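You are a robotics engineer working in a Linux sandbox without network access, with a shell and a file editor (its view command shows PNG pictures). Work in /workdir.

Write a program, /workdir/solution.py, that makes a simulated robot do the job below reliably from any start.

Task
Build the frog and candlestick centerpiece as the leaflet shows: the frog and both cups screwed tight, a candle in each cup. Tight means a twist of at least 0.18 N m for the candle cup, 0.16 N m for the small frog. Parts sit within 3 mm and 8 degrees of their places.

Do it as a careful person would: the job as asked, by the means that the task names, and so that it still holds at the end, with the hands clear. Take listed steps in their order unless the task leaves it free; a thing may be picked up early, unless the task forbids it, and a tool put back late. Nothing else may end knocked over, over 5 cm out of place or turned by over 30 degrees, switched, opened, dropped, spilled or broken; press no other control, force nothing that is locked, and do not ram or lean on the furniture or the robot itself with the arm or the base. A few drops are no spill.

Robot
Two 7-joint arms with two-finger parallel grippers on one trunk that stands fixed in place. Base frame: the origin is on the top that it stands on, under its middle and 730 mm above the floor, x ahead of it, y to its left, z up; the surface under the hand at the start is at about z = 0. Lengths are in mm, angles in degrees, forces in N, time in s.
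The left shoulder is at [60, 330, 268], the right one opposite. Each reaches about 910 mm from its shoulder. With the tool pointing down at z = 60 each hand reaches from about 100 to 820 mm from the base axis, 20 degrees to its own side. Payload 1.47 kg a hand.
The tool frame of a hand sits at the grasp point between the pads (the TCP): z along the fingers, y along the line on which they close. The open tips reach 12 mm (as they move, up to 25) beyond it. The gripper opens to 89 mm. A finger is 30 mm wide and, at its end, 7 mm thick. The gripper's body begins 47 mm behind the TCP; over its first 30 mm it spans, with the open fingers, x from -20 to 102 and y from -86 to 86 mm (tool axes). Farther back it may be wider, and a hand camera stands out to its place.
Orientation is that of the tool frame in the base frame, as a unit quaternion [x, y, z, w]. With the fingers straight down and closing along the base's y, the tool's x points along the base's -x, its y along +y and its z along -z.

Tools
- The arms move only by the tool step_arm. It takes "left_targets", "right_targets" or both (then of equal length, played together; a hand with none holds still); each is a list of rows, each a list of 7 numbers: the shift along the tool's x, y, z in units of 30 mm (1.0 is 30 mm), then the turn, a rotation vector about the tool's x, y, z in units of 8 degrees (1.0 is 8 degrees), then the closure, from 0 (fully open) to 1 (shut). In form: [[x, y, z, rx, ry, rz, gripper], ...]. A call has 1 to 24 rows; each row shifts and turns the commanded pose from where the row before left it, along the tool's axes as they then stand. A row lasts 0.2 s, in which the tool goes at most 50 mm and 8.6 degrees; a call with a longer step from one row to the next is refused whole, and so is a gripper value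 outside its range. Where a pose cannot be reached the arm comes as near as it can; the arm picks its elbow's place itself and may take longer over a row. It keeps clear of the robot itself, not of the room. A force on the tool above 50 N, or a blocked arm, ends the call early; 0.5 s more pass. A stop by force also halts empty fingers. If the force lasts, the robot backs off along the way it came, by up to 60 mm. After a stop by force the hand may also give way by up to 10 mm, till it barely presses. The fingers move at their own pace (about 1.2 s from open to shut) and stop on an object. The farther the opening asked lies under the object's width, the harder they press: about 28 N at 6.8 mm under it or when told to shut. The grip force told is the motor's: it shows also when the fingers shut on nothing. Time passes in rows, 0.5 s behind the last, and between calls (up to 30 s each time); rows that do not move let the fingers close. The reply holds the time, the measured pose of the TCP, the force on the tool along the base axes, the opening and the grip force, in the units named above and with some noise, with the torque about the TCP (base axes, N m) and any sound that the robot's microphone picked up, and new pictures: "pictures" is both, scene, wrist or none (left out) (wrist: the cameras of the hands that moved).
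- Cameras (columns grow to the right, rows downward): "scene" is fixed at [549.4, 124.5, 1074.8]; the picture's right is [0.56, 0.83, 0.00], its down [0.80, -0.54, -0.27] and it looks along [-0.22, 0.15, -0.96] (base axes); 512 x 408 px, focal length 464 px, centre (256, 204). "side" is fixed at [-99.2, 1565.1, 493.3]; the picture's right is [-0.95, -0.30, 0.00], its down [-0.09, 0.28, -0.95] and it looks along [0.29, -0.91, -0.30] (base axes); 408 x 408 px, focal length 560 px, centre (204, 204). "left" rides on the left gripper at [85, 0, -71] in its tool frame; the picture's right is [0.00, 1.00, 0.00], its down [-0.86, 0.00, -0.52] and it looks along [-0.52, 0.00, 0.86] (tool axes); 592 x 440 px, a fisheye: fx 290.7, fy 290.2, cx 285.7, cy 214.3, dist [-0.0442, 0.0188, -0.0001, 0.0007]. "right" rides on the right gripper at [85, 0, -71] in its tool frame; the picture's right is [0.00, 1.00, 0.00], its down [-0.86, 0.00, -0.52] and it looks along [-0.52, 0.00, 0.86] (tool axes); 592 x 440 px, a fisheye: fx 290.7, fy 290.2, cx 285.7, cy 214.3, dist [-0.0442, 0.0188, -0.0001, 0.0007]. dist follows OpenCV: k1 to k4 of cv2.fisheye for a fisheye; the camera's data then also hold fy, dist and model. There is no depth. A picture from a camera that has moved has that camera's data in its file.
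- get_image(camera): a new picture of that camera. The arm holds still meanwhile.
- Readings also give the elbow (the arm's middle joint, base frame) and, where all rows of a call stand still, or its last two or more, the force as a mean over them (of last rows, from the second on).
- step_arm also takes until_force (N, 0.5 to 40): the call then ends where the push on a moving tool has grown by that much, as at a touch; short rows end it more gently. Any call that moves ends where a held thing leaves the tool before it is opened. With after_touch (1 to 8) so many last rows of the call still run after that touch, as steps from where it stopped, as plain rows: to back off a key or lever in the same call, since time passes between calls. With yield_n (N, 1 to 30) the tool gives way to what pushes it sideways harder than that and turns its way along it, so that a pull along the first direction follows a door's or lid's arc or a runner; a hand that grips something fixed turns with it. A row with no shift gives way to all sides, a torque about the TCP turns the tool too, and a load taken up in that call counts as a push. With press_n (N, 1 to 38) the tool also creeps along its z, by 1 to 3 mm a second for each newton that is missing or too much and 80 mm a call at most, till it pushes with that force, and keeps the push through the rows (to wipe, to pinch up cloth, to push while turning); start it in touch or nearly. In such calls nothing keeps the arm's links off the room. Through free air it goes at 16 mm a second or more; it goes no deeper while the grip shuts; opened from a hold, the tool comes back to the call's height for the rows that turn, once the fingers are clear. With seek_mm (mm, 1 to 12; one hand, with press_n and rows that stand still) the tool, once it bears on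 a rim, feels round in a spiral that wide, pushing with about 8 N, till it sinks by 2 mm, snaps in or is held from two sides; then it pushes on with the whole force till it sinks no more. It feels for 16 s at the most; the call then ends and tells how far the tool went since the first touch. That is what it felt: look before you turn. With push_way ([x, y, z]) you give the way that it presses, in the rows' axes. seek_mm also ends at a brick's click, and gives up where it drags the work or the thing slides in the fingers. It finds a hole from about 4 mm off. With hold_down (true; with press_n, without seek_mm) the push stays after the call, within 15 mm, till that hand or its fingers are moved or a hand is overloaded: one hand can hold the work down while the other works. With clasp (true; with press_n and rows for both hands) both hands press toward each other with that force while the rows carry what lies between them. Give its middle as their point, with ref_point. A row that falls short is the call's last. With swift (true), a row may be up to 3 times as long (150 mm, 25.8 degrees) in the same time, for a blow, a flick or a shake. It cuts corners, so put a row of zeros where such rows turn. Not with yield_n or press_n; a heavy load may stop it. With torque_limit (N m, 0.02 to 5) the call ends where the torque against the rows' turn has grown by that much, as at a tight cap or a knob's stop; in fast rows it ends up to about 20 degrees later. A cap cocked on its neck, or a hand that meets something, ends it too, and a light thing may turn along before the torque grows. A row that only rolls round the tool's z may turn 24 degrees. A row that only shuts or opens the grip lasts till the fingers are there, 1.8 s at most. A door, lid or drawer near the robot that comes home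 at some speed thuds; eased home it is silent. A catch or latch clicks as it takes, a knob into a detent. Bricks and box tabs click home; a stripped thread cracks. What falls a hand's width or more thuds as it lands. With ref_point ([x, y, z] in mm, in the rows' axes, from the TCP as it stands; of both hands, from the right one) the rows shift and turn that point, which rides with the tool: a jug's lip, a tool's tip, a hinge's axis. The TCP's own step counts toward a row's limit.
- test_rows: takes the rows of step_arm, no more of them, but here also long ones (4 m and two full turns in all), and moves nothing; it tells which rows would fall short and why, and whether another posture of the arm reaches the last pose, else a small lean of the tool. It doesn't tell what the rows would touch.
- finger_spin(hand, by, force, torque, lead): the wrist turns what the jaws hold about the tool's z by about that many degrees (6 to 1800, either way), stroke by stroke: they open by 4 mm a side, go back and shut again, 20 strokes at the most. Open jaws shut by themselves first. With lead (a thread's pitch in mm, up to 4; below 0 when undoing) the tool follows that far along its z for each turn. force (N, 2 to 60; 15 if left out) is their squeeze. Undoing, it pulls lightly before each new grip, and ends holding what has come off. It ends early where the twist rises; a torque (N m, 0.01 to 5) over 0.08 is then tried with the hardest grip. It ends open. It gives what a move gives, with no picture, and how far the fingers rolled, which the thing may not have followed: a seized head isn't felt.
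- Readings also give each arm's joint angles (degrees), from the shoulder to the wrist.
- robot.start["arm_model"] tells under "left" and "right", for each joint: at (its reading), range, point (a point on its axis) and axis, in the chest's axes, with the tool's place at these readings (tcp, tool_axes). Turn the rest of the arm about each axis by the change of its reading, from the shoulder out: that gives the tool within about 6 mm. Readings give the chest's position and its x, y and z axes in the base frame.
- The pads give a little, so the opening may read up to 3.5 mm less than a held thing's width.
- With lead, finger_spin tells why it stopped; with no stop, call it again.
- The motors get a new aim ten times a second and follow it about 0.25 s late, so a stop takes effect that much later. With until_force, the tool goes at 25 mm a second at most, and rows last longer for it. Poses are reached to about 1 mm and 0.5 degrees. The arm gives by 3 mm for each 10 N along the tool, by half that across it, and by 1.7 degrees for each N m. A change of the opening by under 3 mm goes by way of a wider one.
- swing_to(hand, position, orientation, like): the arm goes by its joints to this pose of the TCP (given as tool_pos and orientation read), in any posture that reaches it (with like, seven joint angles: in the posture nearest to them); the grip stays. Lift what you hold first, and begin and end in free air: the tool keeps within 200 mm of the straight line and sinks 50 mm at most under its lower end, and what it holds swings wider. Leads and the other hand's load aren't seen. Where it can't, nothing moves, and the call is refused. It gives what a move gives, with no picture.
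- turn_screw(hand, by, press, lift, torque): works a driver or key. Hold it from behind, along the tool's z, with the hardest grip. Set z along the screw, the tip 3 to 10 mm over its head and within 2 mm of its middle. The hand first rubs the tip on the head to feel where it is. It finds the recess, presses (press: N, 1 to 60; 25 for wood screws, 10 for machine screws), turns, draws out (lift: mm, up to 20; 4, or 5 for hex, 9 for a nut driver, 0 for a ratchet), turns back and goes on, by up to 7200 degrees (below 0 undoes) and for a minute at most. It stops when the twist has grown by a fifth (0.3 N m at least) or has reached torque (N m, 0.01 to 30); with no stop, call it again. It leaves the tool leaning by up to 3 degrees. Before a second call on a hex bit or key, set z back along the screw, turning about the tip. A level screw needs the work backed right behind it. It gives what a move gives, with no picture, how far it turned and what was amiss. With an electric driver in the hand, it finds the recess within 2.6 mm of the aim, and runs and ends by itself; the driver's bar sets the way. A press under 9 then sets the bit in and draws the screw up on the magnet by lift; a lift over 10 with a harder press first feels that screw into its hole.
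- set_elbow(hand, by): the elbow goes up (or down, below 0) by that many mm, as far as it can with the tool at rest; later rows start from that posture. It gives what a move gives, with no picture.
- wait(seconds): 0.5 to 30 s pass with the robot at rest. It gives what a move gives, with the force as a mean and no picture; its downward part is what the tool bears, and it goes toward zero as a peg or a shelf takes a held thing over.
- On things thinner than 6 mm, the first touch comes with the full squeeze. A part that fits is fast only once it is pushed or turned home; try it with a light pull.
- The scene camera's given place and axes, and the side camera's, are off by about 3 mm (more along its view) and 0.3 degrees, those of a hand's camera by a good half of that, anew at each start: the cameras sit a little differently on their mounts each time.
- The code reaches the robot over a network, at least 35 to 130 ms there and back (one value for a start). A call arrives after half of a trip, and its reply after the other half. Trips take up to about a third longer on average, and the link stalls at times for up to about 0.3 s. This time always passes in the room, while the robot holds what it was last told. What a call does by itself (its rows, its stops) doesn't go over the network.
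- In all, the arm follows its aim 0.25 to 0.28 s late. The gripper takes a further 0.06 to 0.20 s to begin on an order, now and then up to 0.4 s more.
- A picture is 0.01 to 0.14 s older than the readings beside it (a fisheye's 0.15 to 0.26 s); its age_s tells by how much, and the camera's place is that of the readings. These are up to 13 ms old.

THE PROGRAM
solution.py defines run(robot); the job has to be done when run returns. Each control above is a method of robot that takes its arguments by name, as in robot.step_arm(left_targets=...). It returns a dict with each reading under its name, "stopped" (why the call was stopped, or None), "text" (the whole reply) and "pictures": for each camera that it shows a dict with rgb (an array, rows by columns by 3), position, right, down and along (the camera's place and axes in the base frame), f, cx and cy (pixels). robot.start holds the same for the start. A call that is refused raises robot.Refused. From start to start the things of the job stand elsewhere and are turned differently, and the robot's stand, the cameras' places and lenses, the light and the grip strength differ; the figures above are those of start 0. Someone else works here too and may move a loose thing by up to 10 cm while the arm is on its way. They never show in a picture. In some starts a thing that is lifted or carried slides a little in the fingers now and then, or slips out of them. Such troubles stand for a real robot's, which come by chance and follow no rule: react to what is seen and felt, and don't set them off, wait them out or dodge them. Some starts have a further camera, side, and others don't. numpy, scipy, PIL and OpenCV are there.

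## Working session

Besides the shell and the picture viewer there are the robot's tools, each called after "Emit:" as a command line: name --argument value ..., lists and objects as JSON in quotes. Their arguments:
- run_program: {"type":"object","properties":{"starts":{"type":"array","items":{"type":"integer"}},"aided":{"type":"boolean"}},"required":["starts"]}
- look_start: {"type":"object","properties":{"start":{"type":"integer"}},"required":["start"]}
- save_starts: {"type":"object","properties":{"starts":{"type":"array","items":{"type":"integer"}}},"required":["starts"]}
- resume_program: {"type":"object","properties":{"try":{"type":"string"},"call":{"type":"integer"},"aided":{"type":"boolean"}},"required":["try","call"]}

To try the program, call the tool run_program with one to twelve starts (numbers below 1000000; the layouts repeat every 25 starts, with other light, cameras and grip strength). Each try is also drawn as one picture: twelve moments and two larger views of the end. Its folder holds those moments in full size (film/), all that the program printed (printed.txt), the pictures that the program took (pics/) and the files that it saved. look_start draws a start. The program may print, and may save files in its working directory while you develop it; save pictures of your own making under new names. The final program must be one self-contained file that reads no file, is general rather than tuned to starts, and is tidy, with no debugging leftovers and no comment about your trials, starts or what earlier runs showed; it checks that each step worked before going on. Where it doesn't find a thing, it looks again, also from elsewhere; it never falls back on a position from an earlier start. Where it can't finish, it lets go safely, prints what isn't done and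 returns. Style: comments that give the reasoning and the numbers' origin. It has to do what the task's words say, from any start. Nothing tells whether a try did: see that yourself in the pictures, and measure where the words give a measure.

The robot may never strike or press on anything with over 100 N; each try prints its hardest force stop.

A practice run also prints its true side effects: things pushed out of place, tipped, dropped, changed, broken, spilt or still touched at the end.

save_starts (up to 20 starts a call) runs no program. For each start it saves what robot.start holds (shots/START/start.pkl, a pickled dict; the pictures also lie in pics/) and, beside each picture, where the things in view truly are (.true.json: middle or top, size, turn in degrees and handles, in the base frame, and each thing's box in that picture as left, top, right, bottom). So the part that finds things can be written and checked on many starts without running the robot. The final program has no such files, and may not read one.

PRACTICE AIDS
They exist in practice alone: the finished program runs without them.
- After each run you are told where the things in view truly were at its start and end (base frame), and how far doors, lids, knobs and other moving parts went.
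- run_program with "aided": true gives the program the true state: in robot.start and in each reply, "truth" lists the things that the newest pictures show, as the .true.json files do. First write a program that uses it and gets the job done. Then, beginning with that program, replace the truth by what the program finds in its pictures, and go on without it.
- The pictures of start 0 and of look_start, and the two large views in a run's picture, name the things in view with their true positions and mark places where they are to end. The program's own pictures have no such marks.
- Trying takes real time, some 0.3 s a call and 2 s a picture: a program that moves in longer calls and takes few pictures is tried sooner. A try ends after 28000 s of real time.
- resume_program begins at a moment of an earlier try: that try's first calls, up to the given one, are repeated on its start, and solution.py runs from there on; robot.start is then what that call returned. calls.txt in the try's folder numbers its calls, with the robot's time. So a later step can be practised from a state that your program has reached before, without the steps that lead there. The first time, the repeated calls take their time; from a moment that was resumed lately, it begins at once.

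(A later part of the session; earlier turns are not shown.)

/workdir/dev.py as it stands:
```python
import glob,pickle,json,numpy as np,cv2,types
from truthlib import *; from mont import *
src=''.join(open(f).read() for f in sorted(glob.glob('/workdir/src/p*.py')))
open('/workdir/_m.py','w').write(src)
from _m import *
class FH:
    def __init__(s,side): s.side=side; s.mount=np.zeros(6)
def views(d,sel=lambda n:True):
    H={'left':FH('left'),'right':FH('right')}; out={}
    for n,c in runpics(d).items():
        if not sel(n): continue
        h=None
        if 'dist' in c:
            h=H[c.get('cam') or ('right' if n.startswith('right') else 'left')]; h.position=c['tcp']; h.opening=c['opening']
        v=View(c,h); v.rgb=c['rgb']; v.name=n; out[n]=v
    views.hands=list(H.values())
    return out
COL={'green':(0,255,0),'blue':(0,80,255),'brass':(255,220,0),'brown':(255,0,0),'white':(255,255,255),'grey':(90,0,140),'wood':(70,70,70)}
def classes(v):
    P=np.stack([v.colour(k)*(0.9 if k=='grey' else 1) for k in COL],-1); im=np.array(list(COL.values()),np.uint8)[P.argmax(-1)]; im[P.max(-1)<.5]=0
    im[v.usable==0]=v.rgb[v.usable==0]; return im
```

```bash
cd /workdir && awk '/do_step frog/{f=1} f{print} /do_step round foot/{if(f) exit}' runs/048_start200/log.txt | cut -c1-230 | head -150
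```

```text
 219  285.1 >> do_step frog middle (real 400)
 219  285.1 >> pick frog middle 
 220  285.1   = choose [27] -> Way(11.2 left goal [455.7 506.5  25.3] yaw -36 lean 0)
 221  287.4     l step n=4 [454.6 507.  268.6] F [ 0.6 -0.1 -1. ] T-0.02 op 68.4 0.1 q [ -9 -59] 
 222  289.9     l step n=6 [454.9 501.7 120.3] F [-0.8 -0.6 -0.4] T0.03 op 68.4 0.0 q [ -9 -60] 
 223  289.9   = locate pic55 Part(frog [455.7 506.5] 0.63) -> True
 224  294.1     l step n=2 until_force=3 [453.1 504.8  31.8] F [0.8 0.4 0.7] T0.00 op 68.0 0.0 q [ -8 -63] 
 225  294.8     l step n=1 until_force=6 [455.5 507.6  27.6] F [-0.3  0.6  0.3] T-0.02 op 68.0 0.2 q [ -8 -63] 
 226  295.6     l step n=1 until_force=6 [456.9 507.3  25.5] F [-0.3  0.3  0.2] T-0.01 op 68.0 0.1 q [ -8 -63] 
 227  296.3     l step n=1 until_force=6 [455.6 507.6  25.6] F [0.1 0.3 0. ] T-0.02 op 68.4 0.1 q [ -8 -63] 
 228  296.3   = still_there pic56 Part(frog [455.5 507.1] 0.63) -> True
 229  298.4     l step n=1 [455.6 507.8  24.8] F [ 0.7  1.  -0.6] T0.02 op 40.3 26.3 q [ -8 -63] 
 230  298.4   mounts [-2.37  0.84  2.73 -0.21 -0.05  0.  ] [ 1.04  0.32 -1.65  0.07 -0.06 -0.02]
 231  299.4     l step n=1 [455.4 507.6  28.6] F [-0.4  0.4 -0.4] T0.00 op 40.3 25.5 q [ -8 -63] 
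 232  300.9     l step n=5 [455.  508.7 121.9] F [ 0.1  0.2 -0.4] T-0.01 op 40.3 25.3 q [-10 -60] 
 233  302.3     l step n=4 [455.6 507.3 269.8] F [-0.1 -0.2 -0.4] T0.01 op 40.3 25.3 q [ -9 -59] 
 233  302.3 >> fit left[frog [ 8.4 14.8 24.8] 0.0] (Way(13.3 left goal [333.8 367.5 145.8] yaw 110 lean 0), Way(13.2 left goal [336.2 365.8 145.8] yaw 120 lean 0), Way(13.0 left goal [338.9 364.5 145.8] yaw 130 lean 0)) middle 
 234  302.3   = choose (Way(13.3 left goal [333.8 367.5 145.8] yaw 110 lean 0), Way(13.2 left goal [336.2 365.8 145.8] yaw 120 lean 0), Way(13.0 left goal [338.9 364.5 145.8] yaw 130 lean 0)) -> Way(13.3 left goal [333.8 367.5 145
 235  306.9     l step n=20 [335.3 368.6 269.1] F [ 0.  -0.6  0.2] T-0.01 op 40.3 24.9 q [18 89] 
 236  307.9     l set_ by=400 [335.3 368.7 268.6] F [ 1.1  0.1 -0.5] T0.00 op 40.3 25.4 q [11 94] ['left hand out of reach, approached as far as the arm can: row 1']
 237  309.3     l step n=4 [335.3 367.7 214.1] F [ 0.5 -0.3 -0.8] T-0.03 op 40.3 25.5 q [13 94] 
 238  310.1     l set_ by=400 [335.4 367.7 214.3] F [ 0.1  0.  -1. ] T0.02 op 40.3 25.8 q [13 94] ['left hand out of reach, approached as far as the arm can: row 1']
 239  310.1   = track pic58 True Base([344.7 380.9] 90.70) 0.62 ['three-rod base [345.0, 381.0, 90.0] yaw -89.0 tilt 0']
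 240  312.8     l step n=2 until_force=3 [334.9 367.8 163.8] F [ 0.3  0.5 -0.6] T-0.02 op 40.3 24.8 q [14 94] 
 241  313.6     l step n=1 until_force=3 [333.6 368.2 156.7] F [-0.5  0.1 -0.2] T0.00 op 40.3 25.2 q [14 94] 
 242  313.6   = track pic59 True Base([344.4 381. ] 90.47) 0.62 ['three-rod base [345.0, 381.0, 90.0] yaw -89.0 tilt 0']
 243  315.0     l step n=6 until_force=3 [334.1 369.  154.2] F [-0.1  0.   0.8] T-0.03 op 40.3 25.9 q [14 94] ["stopped in row 4 (left hand): the force on the tool changed by as much as was asked; the commanded pose now lies on th
 244  316.1     l step n=7 until_force=4 yield_n=1.5 [334.4 369.3 154.2] F [-1.   0.  -0.3] T-0.04 op 40.3 25.1 q [14 94] ["stopped in row 3 (left hand): the force on the tool changed by as much as was asked; the commanded pose no
 245  333.2     l step n=3 press_n=5 seek_mm=5 push_way=3 [331.1 366.9 153.2] F [ 1.1 -1.   1.6] T-0.03 op 40.3 25.0 q [14 94] ['the left tool went since the first touch: [-4.1, -2.3, -0.9]']
 245  333.2   = enter left[frog [ 8.4 14.8 24.8] 0.0] 128 -> False
 245  333.2 >> screw left[frog [ 8.4 14.8 24.8] 0.0] 
 246  337.9     l step n=23 press_n=4 torque_limit=0.15 yield_n=2 [326.1 367.9 145.2] F [-0.2  1.1  1. ] T-0.01 op 40.3 25.7 q [-11 -14] ['stopped in row 15 (left hand): the torque grew by the amount asked; the commanded pose is n
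 247  343.1     l step n=23 until_force=9 [324.9 367.8 163.2] F [ 0.   0.2 -0.2] T0.03 op 40.3 26.0 q [-10 -14] 
 248  344.2     l step n=3 [326.9 366.9 212.8] F [ 0.3  0.3 -0.4] T-0.01 op 40.3 25.6 q [ -9 -14] 
 249  345.1     l step n=2 [334.  368.4 269.5] F [0.1 0.4 0. ] T0.00 op 40.3 25.5 q [ -8 -14] 
 249  345.1 PRINT frog: the thread has not caught
 249  345.1 >> fit left[frog [ 8.4 14.8 24.8] 0.0] (Way(13.3 left goal [333.4 368.  145.8] yaw 110 lean 0), Way(13.2 left goal [335.8 366.3 145.8] yaw 120 lean 0), Way(13.0 left goal [338.5 365.  145.8] yaw 130 lean 0)) middle 
 250  345.1   = choose (Way(13.3 left goal [333.4 368.  145.8] yaw 110 lean 0), Way(13.2 left goal [335.8 366.3 145.8] yaw 120 lean 0), Way(13.0 left goal [338.5 365.  145.8] yaw 130 lean 0)) -> Way(13.0 left goal [338.5 365.  145
 251  349.6     l step n=19 [338.4 364.  271.6] F [ 0.4 -0.7  0.3] T0.00 op 40.3 24.5 q [ 19 109] 
 252  350.6     l set_ by=400 [338.3 363.9 270.8] F [ 0.  -0.1 -0.5] T0.01 op 40.3 24.4 q [ 12 115] ['left hand out of reach, approached as far as the arm can: row 1']
 253  352.0     l step n=4 [339.1 365.6 214.2] F [ 0.4 -0.4 -0.1] T-0.01 op 40.3 25.1 q [ 13 114] 
 254  352.8     l set_ by=400 [339.  365.6 214. ] F [-0.2 -0.1 -0.2] T-0.02 op 40.3 24.7 q [ 13 114] ['left hand out of reach, approached as far as the arm can: row 1']
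 255  352.8   = track pic60 True Base([347.7 380.1] 90.95) 0.76 ['three-rod base [347.0, 380.0, 90.0] yaw -89.0 tilt 0']
 256  355.5     l step n=2 until_force=3 [342.8 363.5 160.6] F [ 0.2  0.3 -0.5] T0.03 op 40.3 25.0 q [ 15 115] 
 257  356.3     l step n=1 until_force=3 [341.4 363.4 158.4] F [0.  0.8 0.1] T0.01 op 40.3 24.6 q [ 16 115] 
 258  357.0     l step n=1 until_force=3 [341.6 365.  158.3] F [ 0.4 -0.1 -0.2] T0.01 op 40.3 24.5 q [ 15 115] 
 259  357.8     l step n=1 until_force=3 [341.9 364.3 157.1] F [-0.7  0.8 -0.5] T-0.02 op 40.3 25.4 q [ 16 114] 
 260  357.8   = track pic61 True Base([348.  380.5] 90.89) 0.70 ['three-rod base [347.0, 380.0, 90.0] yaw -89.0 tilt 0']
 261  359.1     l step n=6 until_force=3 [341.5 363.6 154.2] F [-0.7 -0.1  0.3] T0.02 op 40.3 24.9 q [ 16 115] ["stopped in row 3 (left hand): the force on the tool changed by as much as was asked; the commanded pose now lies on t
 262  360.2     l step n=7 until_force=4 yield_n=1.5 [341.9 363.6 154.2] F [-0.5 -0.4  1.2] T0.01 op 40.3 25.5 q [ 16 115] ["stopped in row 3 (left hand): the force on the tool changed by as much as was asked; the commanded pose n
 263  372.9     l step n=3 press_n=5 seek_mm=5 push_way=3 [334.9 354.4 152.7] F [-0.8 -6.5  5.1] T-0.05 op 40.3 25.2 q [ 16 115] ['the left tool went since the first touch: [-7.7, -9.4, -1.8]']
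 263  372.9   = enter left[frog [ 8.4 14.8 24.8] 0.0] 128 -> False
 263  372.9 >> screw left[frog [ 8.4 14.8 24.8] 0.0] 
 264  374.1     l step n=23 press_n=4 torque_limit=0.15 yield_n=2 [331.  354.7 151.4] F [-1.3 -0.4 -0.7] T0.01 op 40.3 25.2 q [ 15 109] ['stopped in row 3 (left hand): the torque grew by the amount asked; the commanded pose is now
 265  379.2     l step n=23 until_force=9 [332.9 353.5 170.8] F [-0.2 -0.1 -0.7] T-0.02 op 40.3 24.7 q [ 15 109] 
 266  380.4     l step n=3 [332.3 355.4 213.6] F [ 0.8 -0.7  0.3] T0.00 op 40.3 24.4 q [ 13 109] 
 267  381.3     l step n=2 [337.1 366.1 270.7] F [ 0.7  1.  -1.1] T0.01 op 40.3 24.9 q [ 11 108] 
 267  381.3 PRINT frog: the thread has not caught
 267  381.3 >> fit left[frog [ 8.4 14.8 24.8] 0.0] (Way(13.3 left goal [336.9 367.6 145.8] yaw 110 lean 0), Way(13.2 left goal [339.4 365.9 145.8] yaw 120 lean 0), Way(13.0 left goal [342.  364.6 145.8] yaw 130 lean 0)) middle 
 268  381.3   = choose (Way(13.3 left goal [336.9 367.6 145.8] yaw 110 lean 0), Way(13.2 left goal [339.4 365.9 145.8] yaw 120 lean 0), Way(13.0 left goal [342.  364.6 145.8] yaw 130 lean 0)) -> Way(13.3 left goal [336.9 367.6 145
 269  382.4     l step n=2 [336.9 367.9 271.7] F [ 0.5 -0.3 -0.4] T0.02 op 40.3 25.3 q [ 8 96] 
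 270  383.7     l step n=4 [336.8 367.4 214.3] F [-0.4  0.4 -0.4] T-0.01 op 40.3 25.7 q [10 96] 
 271  383.7   = track pic62 True Base([347.9 382.5] 90.48) 0.65 ['three-rod base [348.0, 382.0, 90.0] yaw -89.0 tilt 0']
 272  386.4     l step n=2 until_force=3 [337.1 368.7 161.2] F [-0.4  0.3 -0.3] T-0.02 op 40.3 24.9 q [10 96] 
 273  387.2     l step n=1 until_force=3 [337.4 370.2 158.4] F [-0.1 -0.2 -0.6] T-0.03 op 40.3 25.2 q [10 96] 
 274  387.9     l step n=1 until_force=3 [336.8 369.7 158.3] F [ 0.3 -0.4 -0.4] T-0.01 op 40.3 24.7 q [10 96] 
 275  388.7     l step n=1 until_force=3 [336.7 369.8 157. ] F [-1.1  0.2 -0.2] T0.00 op 40.3 24.9 q [10 96] 
 276  388.7   = track pic63 True Base([348.2 383.2] 90.25) 0.64 ['three-rod base [348.0, 382.0, 90.0] yaw -89.0 tilt 0']
 277  390.1     l step n=6 until_force=3 [337.1 369.8 154.6] F [-0.3 -0.1  0.9] T-0.02 op 40.3 25.0 q [10 96] ["stopped in row 4 (left hand): the force on the tool changed by as much as was asked; the commanded pose now lies on th
 278  391.2     l step n=7 until_force=4 yield_n=1.5 [336.8 369.4 154.5] F [-0.9  0.2 -0.3] T-0.01 op 40.3 24.5 q [11 96] ["stopped in row 3 (left hand): the force on the tool changed by as much as was asked; the commanded pose no
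 279  408.3     l step n=3 press_n=5 seek_mm=5 push_way=3 [334.2 366.3 153.4] F [0.1 0.4 3.6] T0.01 op 40.3 24.9 q [12 98] ['the left tool went since the first touch: [-3.2, -3.2, -1.2]']
 279  408.3   = enter left[frog [ 8.4 14.8 24.8] 0.0] 128 -> False
 279  408.3 >> screw left[frog [ 8.4 14.8 24.8] 0.0] 
 280  412.2     l step n=23 press_n=4 torque_limit=0.15 yield_n=2 [327.9 367.4 149.6] F [0.4 1.  0.4] T-0.01 op 40.3 25.0 q [-13 -11] ['stopped in row 15 (left hand): the torque grew by the amount asked; the commanded pose is now 
 281  417.4     l step n=23 until_force=9 [327.7 367.3 169.3] F [-0.2  0.1 -0.3] T0.00 op 40.3 25.2 q [-12 -11] 
 282  418.6     l step n=3 [328.5 368.5 214.4] F [-0.2  0.3 -1. ] T0.00 op 40.3 25.1 q [-11 -12] 
 283  419.5     l step n=2 [336.7 368.  271.1] F [-0.4  0.9 -0.6] T-0.02 op 40.3 25.7 q [-11 -12] 
 283  419.5 PRINT frog: the thread has not caught
 283  419.5 >> set_down left[frog [ 8.4 14.8 24.8] 0.0]~ middle 
 284  419.5   = choose [324] -> Way(15.0 left goal [195.  561.2  24.8] yaw 57 lean 0)
 285  422.4     l step n=10 [193.1 559.8 272. ] F [-0.2  0.1 -1.1] T-0.03 op 40.3 25.4 q [-24  16] 
 286  423.6     l set_ by=400 [193.6 559.8 271.7] F [-0.9 -0.7 -0.3] T0.00 op 40.3 25.0 q [-10   4] ['left hand out of reach, approached as far as the arm can: row 1']
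 287  425.5     l step n=7 [195.5 561.1  87.2] F [ 0.6 -0.5 -0.3] T0.00 op 40.3 25.0 q [-14   4] 
 288  428.1     l step n=2 until_force=3 [194.9 560.2  34.7] F [ 0.1  0.3 -0.3] T-0.01 op 40.3 24.5 q [-16   3] 
 289  428.9     l step n=1 until_force=3 [195.9 561.3  31.2] F [ 0.5  0.3 -1.4] T0.00 op 40.3 25.1 q [-16   3] 
 290  429.7     l step n=1 until_force=3 [194.6 561.6  29.4] F [-0.2 -0.1 -0.9] T-0.02 op 40.3 25.3 q [-16   3] 
 291  431.2     l step n=6 until_force=2 [194.7 561.9  25.1] F [0.1 0.  1.1] T0.01 op 40.3 24.7 q [-16   2] ["stopped in row 5 (left hand): the force on the tool changed by as much as was asked; the commanded pose now lies on the 
 292  432.5     l step n=1 [194.7 561.9  25. ] F [ 0.  -0.4 -0.5] T-0.04 op 67.7 0.1 q [-16   2] 
 293  433.7     l step n=3 [195.7 561.9  84.7] F [-0.4 -0.6 -0.8] T-0.03 op 67.7 0.1 q [-14   4] 
 294  435.2     l step n=5 [195.6 562.2 271. ] F [0.1 0.3 0. ] T-0.01 op 67.7 0.1 q [-10   4] 
 294  435.2 >> look_for frog 
 295  439.0     l step n=16 [201.5 571.9 269.5] F [-0.1  0.8 -0.5] T0.01 op 88.5 0.0 q [10 93] 
 297  442.9     l step n=16 [201.5 572.4 270.1] F [-0.9 -0.5 -0.4] T0.02 op 88.5 0.0 q [-9  6] 
 299  446.7     l step n=16 [202.1 571.2 268.5] F [-0.8 -0.2 -0.7] T0.03 op 88.5 0.0 q [-28 -79] 
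 300  446.7   = find_stray <<run_path>.Table object at 0x7f9c7220de80> (pic64, pic65, pic66) frog [194.7 561.9  25. ] -> Part(frog [197.3 564.9] 0.92)
 300  446.7 >> pick frog middle 
 301  446.7   = choose [27] -> Way(14.8 left goal [197.3 564.9  25.3] yaw 70 lean 0)
 302  451.6     l step n=15 [198.1 564.8 268.8] F [-0.3  1.2  0.3] T0.04 op 68.0 0.0 q [-7 15] 
 303  453.4     l step n=6 [197.4 561.7 119.3] F [-0.6 -0.3 -0.1] T-0.02 op 68.0 0.0 q [-10  16] 
 304  453.4   = locate pic67 Part(frog [197.3 564.9] 0.92) -> True
 305  457.6     l step n=2 until_force=3 [195.3 563.   33.3] F [-0.5 -0.6  0.2] T0.03 op 68.0 0.1 q [-12  14] 
 306  458.4     l step n=1 until_force=6 [197.3 562.9  26.7] F [-1.   1.4 -1.4] T-0.01 op 68.0 0.0 q [-12  14] 
 307  459.1     l step n=1 until_force=6 [197.2 563.4  25.8] F [ 1.   0.9 -0.6] T0.03 op 68.0 0.0 q [-12  15] 
 308  459.1   = still_there pic68 Part(frog [196.8 563.2] 0.92) -> True
 309  461.3     l step n=1 [197.2 563.4  25.9] F [-0.1 -0.2  0.7] T-0.04 op 39.8 25.2 q [-12  14] 
 310  461.3   mounts [-2.37  0.84  2.73 -0.21 -0.05  0.  ] [ 1.04  0.32 -1.65  0.07 -0.06 -0.02]
 311  462.2     l step n=1 [197.2 563.2  29.3] F [ 0.2 -0.9  0.3] T0.02 op 39.8 25.6 q [-12  14] 
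 312  463.8     l step n=5 [197.5 563.2 118.6] F [ 0.3  0.1 -1. ] T-0.02 op 39.8 25.5 q [-9 15] 
 313  465.1     l step n=4 [197.6 562.9 266.3] F [-0.1 -0.3 -0.2] T0.00 op 39.8 25.4 q [-7 15] 
 313  465.1 >> fit left[frog [-0.7  0.5 25.9] 0.0] (Way(13.3 left goal [347.5 383.7 146.9] yaw 110 lean 0), Way(13.2 left goal [347.4 383.6 146.9] yaw 120 lean 0), Way(13.0 left goal [347.4 383.4 146.9] yaw 130 lean 0)) middle 
 314  465.1   = choose (Way(13.3 left goal [347.5 383.7 146.9] yaw 110 lean 0), Way(13.2 left goal [347.4 383.6 146.9] yaw 120 lean 0), Way(13.0 left goal [347.4 383.4 146.9] yaw 130 lean 0)) -> Way(13.0 left goal [347.4 383.4 146
 315  467.6     l step n=9 [347.2 383.  268.6] F [ 0.3 -0.8  0. ] T-0.01 op 39.8 25.3 q [31 98] 
 316  468.9     l set_ by=400 [346.9 383.2 268.7] F [-0.1 -1.2  1. ] T0.04 op 39.8 25.3 q [ 10 114] ['left hand out of reach, approached as far as the arm can: row 1']
 317  470.2     l step n=4 [347.9 383.4 212.8] F [-0.9  0.2  0.1] T-0.03 op 39.8 25.0 q [ 11 114] 
 318  470.2   = track pic70 True Base([352.1 379.3] 90.81) 0.75 ['three-rod base [352.0, 379.0, 90.0] yaw -89.0 tilt 0']
 319  472.9     l step n=2 until_force=3 [351.2 379.  163.4] F [ 0.5 -0.2 -0.6] T-0.03 op 39.8 25.6 q [ 12 114] 
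 320  473.7     l step n=1 until_force=3 [352.2 379.2 158.8] F [-0.5  0.1 -0.2] T-0.01 op 39.8 24.9 q [ 13 114] 
 321  474.4     l step n=1 until_force=3 [351.2 379.9 158.2] F [ 0.1 -0.2 -0.5] T-0.01 op 39.8 25.6 q [ 13 114] 
 322  474.4   = track pic71 True Base([351.  379.6] 90.59) 0.57 ['three-rod base [352.0, 379.0, 90.0] yaw -89.0 tilt 0']
 323  476.0     l step n=6 until_force=3 [352.8 379.2 154.2] F [ 0.1  0.1 -0.3] T0.01 op 39.8 25.2 q [ 13 115] ["stopped in row 4 (left hand): the force on the tool changed by as much as was asked; the commanded pose now lies on t
 324  477.1     l step n=6 until_force=4 yield_n=1.5 [352.7 379.4 154.3] F [-0.5 -1.3  0. ] T-0.02 op 39.8 25.3 q [ 13 115] ["stopped in row 3 (left hand): the force on the tool changed by as much as was asked; the commanded pose 
 325  483.8     l step n=3 press_n=5 seek_mm=5 push_way=3 [351.4 377.7 150.8] F [0.7 0.6 1.1] T-0.03 op 40.4 25.5 q [ 13 114] ['the left tool went since the first touch: [-1.7, -1.7, -3.3]', 'stopped in row 3 (left hand): it sank 
 325  483.8   = enter left[frog [-0.7  0.5 25.9] 0.0] 128 -> False
 325  483.8 >> screw left[frog [-0.7  0.5 25.9] 0.0] 
 326  488.9     l step n=23 press_n=4 torque_limit=0.15 yield_n=2 [350.4 379.3 150. ] F [0.4 1.8 4.9] T0.02 op 40.4 25.5 q [-28 -84] 
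 327  490.8     l step n=23 until_force=9 [348.6 378.3 150. ] F [-3.3 -1.2  1.8] T0.00 op 40.4 25.1 q [-28 -84] ["stopped in row 7 (left hand): the force on the tool changed by as much as was asked; the commanded pose now lies on 
 328  555.6     l fing by=1800 force=15 torque=0.24 lead=0.9 [348.3 377.6 147. ] F [ 0.4 -1.1 -0.2] T0.02 op 59.8 0.0 q [ -54 -175] ['fingers rolled: 1010.0', 'strokes: 7']
 328  555.6   = spin_down left 0.24 -> False
 329  607.6     l fing by=1800 force=15 torque=0.24 lead=0.9 [348.4 377.2 145.3] F [ 0.9  0.1 -0.1] T0.00 op 59.8 0.0 q [ 7 88] ['fingers rolled: 234.0', 'strokes: 4', 'stopped: the twist at the wrist rose to the torque asked for'
 329  607.6   = spin_down left 0.24 -> True
 330  609.5     l step n=1 [348.5 377.2 145.4] F [1.7 0.6 0.6] T0.03 op 40.7 25.2 q [ 7 88] 
 331  610.4     l step n=20 torque_limit=0.11199999999999999 [348.5 377.3 145.4] F [-0.5 -0.1  1.3] T-0.10 op 39.8 25.5 q [ 7 88] ['stopped in row 2 (left hand): the torque grew by the amount asked; the commanded pose is now the m
 332  611.5     l step n=1 [348.4 377.3 145.4] F [ 0.  -0.3 -0.4] T-0.01 op 59.8 0.1 q [ 7 88] 
 332  611.5   = resists left 0.11 -> True
 333  613.4     l step n=1 [348.5 377.3 145.5] F [ 1.1 -0.1 -0.1] T-0.05 op 39.7 25.8 q [ 7 88] 
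 334  614.5     l step n=20 torque_limit=0.27399999999999997 [348.4 377.5 145.5] F [0.1 0.1 0.3] T-0.09 op 40.5 25.4 q [ 7 87] ['stopped in row 3 (left hand): the torque grew by the amount asked; the commanded pose is now the meas
 335  615.6     l step n=1 [348.4 377.5 145.4] F [-0.5  0.5  0.3] T0.01 op 60.4 0.0 q [ 7 88] 
 335  615.6   = resists left 0.22 -> True
 336  617.4     l step n=6 [350.  376.9 213.7] F [-0.2  0.   0.2] T-0.01 op 60.4 0.0 q [ 7 88] 
 338  618.4     l step n=2 [348.5 383.8 270.4] F [ 0.1  0.5 -0.3] T0.00 op 60.2 0.0 q [ 5 87] 
 338  618.4   = track pic72 True Base([348.7 377.5] 90.56) 0.61 ['three-rod base [348.0, 377.0, 90.0] yaw -89.0 tilt 0']
 338  618.4 >> do_step round foot tall (real 925)
```

```bash
cd /workdir && cat src/p2_find.py | sed -n 1,260p; cat vlib.py
```

```text
# ------------------------------------------------------------------------------ finding things

FAIR_FIT = 0.45  # the right part in the right place scores 0.6 to 0.9, a bare patch under 0.3
GOOD_FIT = 0.8  # with its mark showing it scores up to 1.25, another part of its colour up to 0.75
# The spots on the table under the shoulders, from the data sheet.
SHOULDERS = {"left": np.array([60.0, 330.0, 0.0]), "right": np.array([60.0, -330.0, 0.0])}
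NO_FACING = np.zeros(3)  # all parts but the frog are round
# The frog as balls (x, y, z, radius), facing along x, fitted to its outline in close-up pictures:
# the plinth, then for each side rump, chest, thigh, foot, leg, head and eye.
FROG = np.array([(*at, 4) for at in circles([(16.5, 4), (9, 4)], 0, count=16)]
                + [(x, side * y, z, radius) for side in (-1, 1) for x, y, z, radius in (
                    (-4, 0, 18, 17), (1, 1, 26, 14), (-5, 10, 17, 11), (11, 7, 11, 7), (10, 9, 18, 5),
                    (14, 3, 38, 11), (10, 9, 45, 5))])
FROG_MIDDLE = 20  # height of the middle of its bulk


class Part:
    """A loose part. foot is the middle of its underside and axis points from there to its top.
    place stays the same while the part isn't moved."""

    def __init__(self, name, foot, score=0.0, axis=UP, facing=NO_FACING):
        self.name, self.foot, self.score, self.axis = name, np.array(foot, float), score, axis
        self.place, self.facing = self.foot.copy(), facing

    @property
    def upright(self):
        return self.axis[2] > 0.999

    def middle(self):
        return self.foot + HEIGHT[self.name] / 2 * self.axis

    def points(self):
        return circles(KINDS[self.name].profile, self.foot, self.axis)

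    def below(self, point):
        """The spot under this point, at the level that the part rests on."""
        return np.array([*point[:2], max(self.points()[:, 2].min(), 0)])

    def girth(self):
        """The middle of its widest stretch, where a fallen part is gripped."""
        widest = [z for r, z in KINDS[self.name].profile if r > RADIUS[self.name] - 1.6]
        return self.foot + np.mean(widest) * self.axis

    def post(self):
        """Place, radius and height of an upright cylinder round the part."""
        points = self.points()
        return self.middle(), np.linalg.norm((points - self.middle())[:, :2], axis=1).max(), points[:, 2].max()


def on_table(point, reach=710):
    """Between the table's edge and the wall, off the feet of the camera pole (radius 50) and the
    arms (63), and within reach of a shoulder: 710 mm for an upright hand, 850 for a leaning one."""
    return (-80 < point[0] < 760 and apart(point, [0, 0]) > 62
            and 72 < min(apart(point, shoulder) for shoulder in SHOULDERS.values()) < reach)


def uncovered(view, known):
    """The picture's usable pixels, without those that the known parts cover."""
    mask = view.usable.copy()
    for part in known:
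        if in_view(view, part.name, part.foot, 0.01):
            view.paint(mask, part.name, part.foot, part.axis, 0)
    return mask


def patches(view, colour, known=()):
    """Area and middle pixel of each patch of this colour that isn't a known part.
    The smallest part fills about 80 px of the farthest picture; under 25 px is a speck."""
    mask = (view.colour(colour) > 0.5) * uncovered(view, known)
    _, _, stats, middles = cv2.connectedComponentsWithStats(cv2.morphologyEx(mask, cv2.MORPH_OPEN, np.ones((3, 3))))
    return [(area, middle) for area, middle in zip(stats[1:, cv2.CC_STAT_AREA], middles[1:]) if area >= 25]


def guesses(view, names):
    """(name, foot) for each patch of colour that has about the size of such a part, and wood round it."""
    for colour in {KINDS[name].colour for name in names}:
        for area, middle in patches(view, colour):
            for name in (name for name in names if KINDS[name].colour == colour):
                # The shaded side of a white part takes on the table's colour; its top stays white.
                foot = view.on_level(middle, HEIGHT[name] * (0.7 if colour == "white" else 0.5)) * [1, 1, 0]
                if not on_table(foot) or not in_view(view, name, foot, 0.5):
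                    continue
                pixels = view.project(view.outline(name, foot)[0])
                ratio = area / cv2.contourArea(pixels.astype(np.float32))
                around = middle + 1.35 * (pixels - middle)
                if (0.15 if colour == "white" else 0.45) < ratio < 1.6 and view.colour("wood", around).mean() > 0.3:
                    yield name, foot


def in_range(view, points):
    """Whether a pixel there spans under 2.4 mm, and the view is from more than 25 degrees above."""
    sight = view.position - points
    far = np.linalg.norm(sight, axis=-1)
    return (far < 2.4 * view.lens["f"]) & (sight[..., 2] > np.sin(np.radians(25)) * far)


def in_view(view, name, foot, share=0.7):
    """Whether that much of the part shows, well enough to be fitted."""
    return in_range(view, foot) and view.sees(view.project(circles(KINDS[name].profile, foot, count=8))).mean() >= share


def colour_shares(view, name, foot, axis=UP):
    """How much of the part's colour there is inside its outline, and how much just outside."""
    pixels = view.project(view.outline(name, foot, axis)[0])
    middle = view.project(foot + HEIGHT[name] / 2 * axis)
    spokes = pixels - middle
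    inside = np.concatenate([middle + share * spokes for share in (0.45, 0.65, 0.85)])
    outside = pixels + 0.1 * spokes + 2 * unit(spokes)
    return [view.colour(KINDS[name].colour, p[view.sees(p)]).sum() / max(view.sees(p).sum(), 1)
            for p in (inside, outside)]


def colour_fit(view, name, foot, axis=UP):
    """1 where the colour fills the outline and ends there. Only the lit 60 % of a white part look white."""
    filled, spilt = colour_shares(view, name, foot, axis)
    return (min(1, 1.6 * filled) if KINDS[name].colour == "white" else filled) - spilt


def nearest(views, name, foot, count):
    """The views that show this part largest."""
    return sorted((view for view in views if in_view(view, name, foot)),
                  key=lambda view: np.linalg.norm(view.position - foot) / view.lens["f"])[:count]


def fit_part(views, name, foot, span):
    """The upright part that best explains the nearest views; its score is 1 for a perfect fit."""
    views = nearest(views, name, foot, 6)
    if not views:
        return Part(name, foot)
    for span in (span, 2):
        step, shares = match([(view, *part_edges(view, name, foot)) for view in views], LEVEL_SHIFTS, [span] * 2)
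        foot = foot + [*step, 0]
    scores = sorted(((share + colour_fit(view, name, foot)) / 2 for view, share in zip(views, shares)), reverse=True)
    # Some views are hidden by other things, so only the better ones count.
    return Part(name, foot, np.mean(scores[:max(2, len(scores) - 2)]))


def sight_parts(views, names):
    """Every place where one of these parts may stand, best first."""
    tried, parts = [], []
    for view in views:
        for name, foot in guesses(view, names):
            if all(name != other or apart(foot, at) > 8 for other, at in tried):
                parts.append(fit_part(views, name, foot, 16 if KINDS[name].colour == "white" else 10))
                tried += [(name, foot), (name, parts[-1].foot)]
    return sorted((part for part in parts if part.score > 0.3 and on_table(part.foot)),
                  key=lambda part: -part.score)


def take_stock(sighted, names):
    """One part for each name, no two in one place, so that together they fit best. Some kinds look
    alike from afar (collar and stem, frog and ball); knowing how many there are tells them apart."""
    places, table = [], []
    for part in sorted(sighted, key=lambda part: -part.score):
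        index = next((i for i, place in enumerate(places) if apart(place, part.foot) < 25), len(places))
        if index == len(places):
            places.append(part.foot)
            table.append({})
        table[index].setdefault(part.name, part)
    scores = np.array([[row[name].score if name in row else 0 for name in names] for row in table])
    pairs = zip(*linear_sum_assignment(scores.reshape(-1, len(names)), maximize=True))
    return [table[i][names[j]] for i, j in pairs if scores[i, j] > FAIR_FIT]


def frog_misfit(views, middle, known=()):
    """A function of the frog's foot and axes. For rays round this point it gives by how much they
    miss the frog's balls, and how far that is at odds with the green seen along them (-1 to 1)."""
    sights, grid = [], np.mgrid[-45:46:2.5, -45:46:2.5].reshape(2, -1).T
    for view in views:
        along = unit(middle - view.position)
        across = unit(np.cross(along, view.axes[1]))
        spots = middle + grid @ [across, np.cross(along, across)]
        spots = spots[view.sample(uncovered(view, known), view.project(spots)) > 0]
        if len(spots):
            sights.append((view.position, unit(spots - view.position), view.colour("green", view.project(spots))))

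    def misfit(foot, axes):
        misses, odds = [[]], [[]]
        for eye, rays, green in sights:
            balls = foot + FROG[:, :3] @ axes.T - eye
            misses.append((np.sqrt(np.abs((balls ** 2).sum(1) - (rays @ balls.T) ** 2)) - FROG[:, 3]).min(1))
            odds.append(ramp(misses[-1], 1.5, -1.5) - green)
        return np.concatenate(misses), np.concatenate(odds)

    return misfit


def find_facing(views, foot):
    """The way that the standing frog faces, to about 10 degrees."""
    misfit = frog_misfit(nearest(views, "frog", foot, 3), foot + FROG_MIDDLE * UP)
    return heading(min(range(0, 360, 5), key=lambda angle: np.linalg.norm(misfit(foot, turn("z", angle))[1])))


def fit_frog(views, pixel, floor, known):
    """How the frog rests, given about where its middle shows in the first view. It stands, leans on
    something, or lies on plinth and head at a tilt of about 95 degrees."""
    middle = views[0].on_level(pixel, floor + FROG_MIDDLE)
    misfit = frog_misfit(views, middle, known)

    def resting(change, azimuth, tilt, roll):
        """Its foot and axes after a level shift and a turn about its middle; a standing frog stays upright."""
        axes = spin(change[2:] * (1 if tilt else UP)) @ turn("ZYZ", [azimuth, tilt, roll])
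        x, y = (middle - FROG_MIDDLE * axes[:, 2])[:2] + change[:2]
        return np.array([x, y, floor - (FROG[:, :3] @ axes[2] - FROG[:, 3]).min()]), axes

    def odds(change, *angles):
        return misfit(*resting(change, *angles))[1]

    # For each tilt, the three best of a coarse search are refined.
    fits = []
    for tilt in (0, 50, 95):
        poses = [(azimuth, tilt, roll) for azimuth in range(0, 360, 20) for roll in range(0, 360 if tilt else 1, 45)]
        poses.sort(key=lambda angles: np.linalg.norm(odds(np.zeros(5), *angles)))
        fits += [(least_squares(odds, np.ones(5), args=angles, max_nfev=15), angles) for angles in poses[:3]]
    # A tilted fit has two freedoms more, so it has to be better by a quarter.
    fit, angles = min(fits, key=lambda result: result[0].cost * (1 if result[1][1] else 0.75))
    foot, axes = resting(fit.x, *angles)
    misses = misfit(foot, axes)[0]
    score = 1 - np.abs(fit.fun[misses < 5]).sum() / max((misses < 0).sum(), 1)
    return Part("frog", foot, score, axis=axes[:, 2], facing=axes[:, 0])


def mark_shows(view, name, foot, axis):
    """0 to 1: whether the end that faces the camera has its dark mark, a hole or a wick."""
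    if name == "candle":
        at, radii, facing = foot + (HEIGHT[name] + 3) * axis, (0, 4), 1
    else:
        top = (view.position - foot) @ axis > HEIGHT[name] / 2 and name in BORE
        at, hole = foot + top * HEIGHT[name] * axis, BORE[name] if top else ROD_RADIUS + 1
        radii, facing = (hole - 1.8, hole + 2), unit(view.position - at) @ (axis if top else -axis)
    shifts = 0.75 * np.mgrid[-2:3, -2:3].reshape(2, -1).T[:, None]
    inside, around = (view.sample(view.tones, view.project(circles([(radius, 0)], at, axis, 16)) + shifts)
                      for radius in radii)
    return ramp((around - inside)[..., 0].mean(1).max(), 0.1, 0.5) * (facing > 0.3)


def tilts(name):
    """The tilts at which a part can come to rest, with a small bonus for the likelier ones. Left to
    itself it rests where its centre of mass is lowest; it may also lean on something."""
    radii, heights = np.array(KINDS[name].profile).T
    levels = np.linspace(0, HEIGHT[name], 50)
    centre = np.average(levels, weights=np.interp(levels, heights, radii) ** 2)
    angles = np.radians(np.arange(-1, 182))[:, None]
    lift = (radii * np.abs(np.sin(angles)) - (heights - centre) * np.cos(angles)).max(1)
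    stable = np.flatnonzero((lift[1:-1] < lift[:-2]) & (lift[1:-1] <= lift[2:]))
    stable = stable[stable <= 90] if name in TWO_WAY else stable
    leaning = [tilt for tilt in (20, 40, 60) if np.abs(stable - tilt).min() > 10 and name != "frog"]
    return [(tilt, 0.05) for tilt in stable] + [(tilt, 0) for tilt in leaning]


def fit_fallen(views, name, pixel, floor):
    """The pose that best explains the views, for a round part whose middle shows at about this pixel
    of the first one. Outline and colour score as in fit_part; the mark tells one end from the other."""
    @cache
    def fit(tilt, azimuth, bonus):
        axis = turn("z", azimuth) @ turn("y", tilt) @ UP
        height = HEIGHT[name] / 2 * axis[2] - circles(KINDS[name].profile, 0, axis)[:, 2].min()
        foot = views[0].on_level(pixel, floor + height) - HEIGHT[name] / 2 * axis
        for span in (12, 2):
import pickle, cv2, numpy as np, glob, types, re
import dev
from dev import *
import _m as M
def raw(run, n):
    d = pickle.load(open('/workdir/runs/%s/v_%03d.pkl' % (run, n), 'rb')); d['rgb'] = cv2.imdecode(d.pop('png'), 1); return d
def load(run, n, mount=None):
    d = raw(run, n); h = None
    if 'cam' in d:
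        h = types.SimpleNamespace(position=d['tcp'], opening=d['opening'], mount=d['mount'] if mount is None else mount, side=d['cam'], load=d['load'] and M.Load(*d['load']))
    v = M.View({k: x for k, x in d.items() if k in ('rgb','position','right','down','along','f','fy','cx','cy','dist','model')}, h); v.d = d; v.rgb = d['rgb']; v.n = n
    return v
def count(run): return len(glob.glob('/workdir/runs/%s/v_*.pkl' % run))
def dots(im, px, col=(255,0,0), s=1):
    for p in px*s + (s-1)/2: cv2.circle(im, (int(round(p[0]*16)), int(round(p[1]*16))), 16, col, -1, cv2.LINE_AA, 4)
def sheet(ims, path, cols=3):
    h=max(i.shape[0] for i in ims); w=max(i.shape[1] for i in ims); rows=(len(ims)+cols-1)//cols
    out=np.zeros((rows*h, cols*w,3),np.uint8)
    for k,i in enumerate(ims): out[k//cols*h:k//cols*h+i.shape[0], k%cols*w:k%cols*w+i.shape[1]]=i
    cv2.imwrite(path, out[...,::-1])
def lab(im, t):
    im=im.copy(); cv2.putText(im,t,(4,16),0,0.5,(255,255,0),1,cv2.LINE_AA); return im
if __name__=='__main__':
    import sys
    run=sys.argv[1]; ns=[int(a) for a in sys.argv[2:]]
    sheet([lab(raw(run,n)['rgb'],'%s %d t=%.0f'%(run,n,raw(run,n)['t'])) for n in ns],'/workdir/view/s.png',2 if len(ns)<5 else 3)
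```

```bash
cd /workdir && python3 vlib.py 048_start200 55 56 57 69
```

```text
(no output)
```

View /workdir/view/s.png

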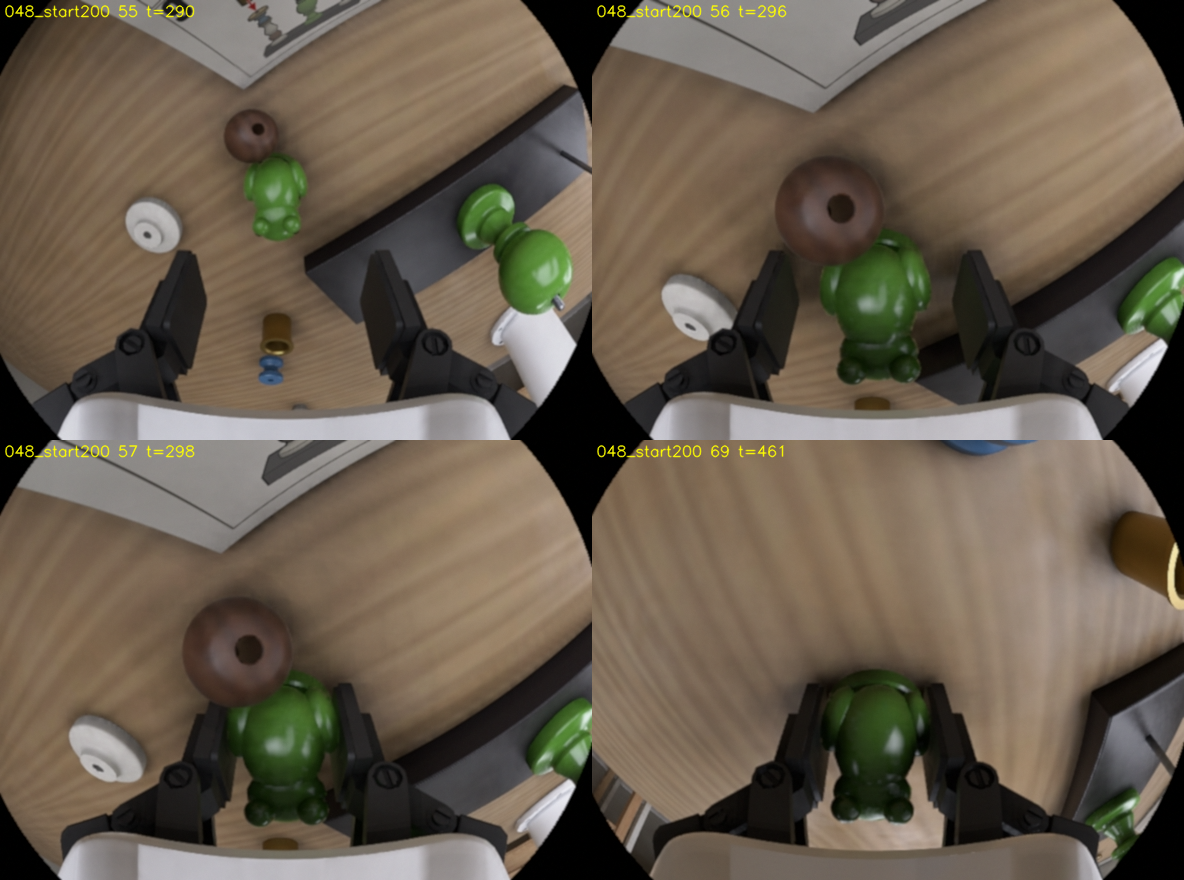

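```bash
cd /workdir && sed -n 260,340p src/p2_find.py; grep -n "def match" -A48 src/p1_view.py; grep -n "def close_edges" -A22 src/*.py; cat dev.py | head -30
```

```text
        for span in (12, 2):
            outlines = [(view, *view.outline(name, foot, axis)) for view in views]
            step, shares = match(outlines, LEVEL_SHIFTS, [span] * 2)
            foot = foot + [*step, 0]
        scores = [(share + colour_fit(view, name, foot, axis)) / 2 + 0.2 * mark_shows(view, name, foot, axis)
                  for view, share in zip(views, shares)]
        return Part(name, foot, np.mean(scores) + bonus * (1 + (tilt == 0)), axis)

    # Every 15 degrees round, then finer about the three best.
    poses = [(tilt, azimuth, bonus) for tilt, bonus in tilts(name)
             for azimuth in range(0, 360 if tilt % 180 else 1, 15)]
    poses += [(tilt + more, azimuth + round_by, bonus * (more == 0))
              for tilt, azimuth, bonus in sorted(poses, key=lambda pose: fit(*pose).score)[-3:] if tilt % 180
              for more in (-7, 0, 7) for round_by in (-5, 0, 5)]
    return max((fit(*pose) for pose in poses), key=lambda part: part.score)


class Calibration:
    """Works out how each wrist camera sits on its mount. A bore is a sharp dark spot at a known
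    height; its rays from different poses meet only if the mount is right."""

    def __init__(self, hands):
        self.hands, self.places, self.sightings = hands, [], []

    def add(self, view, part):
        """Notes the ray to a bore that shows well: 4 px wide (480 mm away), from 36 degrees above."""
        top = part.foot + HEIGHT[part.name] * UP
        sight = view.position - top
        if not (view.hand and part.name in THREADED and part.upright
                and np.linalg.norm(sight) < min(480, 1.7 * sight[2])
                and in_view(view, part.name, part.foot, 0.6) and view.sees(view.project(top))):
            return
        rough, _ = match([(view, *part_edges(view, part.name, part.foot))], LEVEL_SHIFTS, [8, 8])
        pixel = find_bore(view, part.name, part.foot + [*rough, 0])
        if pixel is not None:
            if not any(place is part.place for place in self.places):
                self.places.append(part.place)
            index = next(i for i, place in enumerate(self.places) if place is part.place)
            ray = view.axes @ view.rays(pixel)
            self.sightings.append((self.hands.index(view.hand), index, view.tcp, view.tool, ray, top[2]))

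    def solve(self):
        """Fits both mounts, and the bores' places along with them, to all the rays so far."""
        if not self.sightings:
            return
        side, index, tcp, tool, ray, height = map(np.array, zip(*self.sightings))
        first = np.array(self.places)[:, :2]
        # The data sheet's errors: about 1.5 mm across the view, twice that along it, 0.2 degrees.
        prior = np.zeros((6, 6))
        prior[:3, :3], prior[3:, 3:] = CAMERA_AXES / [[1.5], [1.5], [3.5]], np.eye(3) / 0.2

        def misfit(unknown):
            mounts, moves = unknown[:12].reshape(2, 6), unknown[12:].reshape(-1, 2)
            tops = np.column_stack([(first + moves)[index], height])
            local = np.einsum("ni,nij->nj", tops - tcp, tool) - CAMERA_AT - mounts[side, :3]
            seen = unit(np.einsum("ni,nij->nj", local, spin(mounts[:, 3:])[side])) @ CAMERA_AXES.T
            # A bore's middle is found to a quarter of a pixel, which is 0.001 rad.
            return np.concatenate([(seen - ray).ravel() / 0.001, (mounts @ prior.T).ravel(), moves.ravel() / 20])

        begin = np.concatenate([*(hand.mount for hand in self.hands), np.zeros(first.size)])
        solved = least_squares(misfit, begin, loss="soft_l1").x
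        for hand, mount in zip(self.hands, solved[:12].reshape(2, 6)):
            hand.mount = mount


# The table as a map with 4 mm cells, as far as the arms reach.
CELL = 4
GROUND = np.stack(np.mgrid[-148.0:850:CELL, -1200:1200:CELL, :1], -1)[:, :, 0]


def table_map(views):
    """For each cell: whether any view saw bare wood there, and what share of them did (0.5: unseen)."""
    most, total, count = np.zeros((3, *GROUND.shape[:2]), np.float32)
    for view in views:
        pixels = view.project(GROUND)
        seen = view.sees(pixels) & in_range(view, GROUND)
        wood = seen * view.sample(cv2.blur(view.colour("wood").astype(np.float32), (3, 3)), pixels)
        most, total, count = np.maximum(most, wood), total + wood, count + seen
    return [np.where(count > 0, wood, 0.5).astype(np.float32) for wood in (most, total / np.maximum(count, 1))]


226:def match(models, motions, spans):
227-    """Slides model edges over pictures. models: (view, points, tangents) each. motions: for each
228-    freedom, a function that gives the points' shift for one unit of it. spans: how far each is
229-    searched. Gives the best amounts, and for each model the share of its edge that was found."""
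230-    strengths, slopes, owners, span_px = [], [], [], 30
231-    for index, (view, points, tangents) in enumerate(models):
232-        pixels = view.project(points)
233-        seen = view.sees(pixels)
234-        if seen.sum() < 6:
235-            continue
236-        points, pixels = points[seen], pixels[seen]
237-        strength, normals = view.edge_strength(points, tangents[seen], span_px)
238-        moved = np.stack([view.project(points + move(points)) for move in motions])
239-        slopes.append(((moved - pixels) * normals).sum(2))
240-        strengths.append(strength)
241-        owners.append(np.full(len(points), index))
242-    best, shares = np.zeros(len(motions)), np.zeros(len(models))
243-    if not strengths:
244-        return best, shares
245-    strength, slope, owner = np.concatenate(strengths), np.concatenate(slopes, 1), np.concatenate(owners)
246-    rows = np.arange(len(owner))
247-
248-    def found(amounts):
249-        at = np.clip(2 * (amounts @ slope + span_px), 0, strength.shape[1] - 1.001)
250-        low = at.astype(int)
251-        return strength[rows, low] * (1 + low - at) + strength[rows, low + 1] * (at - low)
252-
253-    # A coarse grid in steps of about a pixel, then finer ones round the best point.
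254-    spans = np.array(spans, float)
255-    steps = np.maximum(1 / np.abs(slope).max(1), spans / (20 if len(spans) < 3 else 7))
256-    for _ in range(3):
257-        ticks = [np.arange(-count, count + 1) * step for count, step in zip(np.ceil(spans / steps), steps)]
258-        grid = best + np.stack(np.meshgrid(*ticks), -1).reshape(-1, len(spans))
259-        best = grid[np.argmax(found(grid).sum(1))]
260-        spans, steps = steps, steps / 3
261-    sums, counts = (np.bincount(owner, weights, len(models)) for weights in (found(best), None))
262-    return best, sums / np.maximum(counts, 1)
263-
264-
265-def shift(vector):
266-    """A motion for match that moves all points alike."""
267-    return lambda points: np.asarray(vector, float)
268-
269-
270-LEVEL_SHIFTS = [shift([1, 0, 0]), shift([0, 1, 0])]
271-
src/p1_view.py:221:def close_edges(view, name, foot, axis=UP):
src/p1_view.py-222-    """The edges that can be trusted to a millimetre from close by."""
src/p1_view.py-223-    return plinth(view, foot, axis) if name == "frog" else part_edges(view, name, foot, axis)
src/p1_view.py-224-
src/p1_view.py-225-
src/p1_view.py-226-def match(models, motions, spans):
src/p1_view.py-227-    """Slides model edges over pictures. models: (view, points, tangents) each. motions: for each
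src/p1_view.py-228-    freedom, a function that gives the points' shift for one unit of it. spans: how far each is
src/p1_view.py-229-    searched. Gives the best amounts, and for each model the share of its edge that was found."""
src/p1_view.py-230-    strengths, slopes, owners, span_px = [], [], [], 30
src/p1_view.py-231-    for index, (view, points, tangents) in enumerate(models):
src/p1_view.py-232-        pixels = view.project(points)
src/p1_view.py-233-        seen = view.sees(pixels)
src/p1_view.py-234-        if seen.sum() < 6:
src/p1_view.py-235-            continue
src/p1_view.py-236-        points, pixels = points[seen], pixels[seen]
src/p1_view.py-237-        strength, normals = view.edge_strength(points, tangents[seen], span_px)
src/p1_view.py-238-        moved = np.stack([view.project(points + move(points)) for move in motions])
src/p1_view.py-239-        slopes.append(((moved - pixels) * normals).sum(2))
src/p1_view.py-240-        strengths.append(strength)
src/p1_view.py-241-        owners.append(np.full(len(points), index))
src/p1_view.py-242-    best, shares = np.zeros(len(motions)), np.zeros(len(models))
src/p1_view.py-243-    if not strengths:
import glob,pickle,json,numpy as np,cv2,types
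from truthlib import *; from mont import *
src=''.join(open(f).read() for f in sorted(glob.glob('/workdir/src/p*.py')))
open('/workdir/_m.py','w').write(src)
from _m import *
class FH:
    def __init__(s,side): s.side=side; s.mount=np.zeros(6)
def views(d,sel=lambda n:True):
    H={'left':FH('left'),'right':FH('right')}; out={}
    for n,c in runpics(d).items():
        if not sel(n): continue
        h=None
        if 'dist' in c:
            h=H[c.get('cam') or ('right' if n.startswith('right') else 'left')]; h.position=c['tcp']; h.opening=c['opening']
        v=View(c,h); v.rgb=c['rgb']; v.name=n; out[n]=v
    views.hands=list(H.values())
    return out
COL={'green':(0,255,0),'blue':(0,80,255),'brass':(255,220,0),'brown':(255,0,0),'white':(255,255,255),'grey':(90,0,140),'wood':(70,70,70)}
def classes(v):
    P=np.stack([v.colour(k)*(0.9 if k=='grey' else 1) for k in COL],-1); im=np.array(list(COL.values()),np.uint8)[P.argmax(-1)]; im[P.max(-1)<.5]=0
    im[v.usable==0]=v.rgb[v.usable==0]; return im
```

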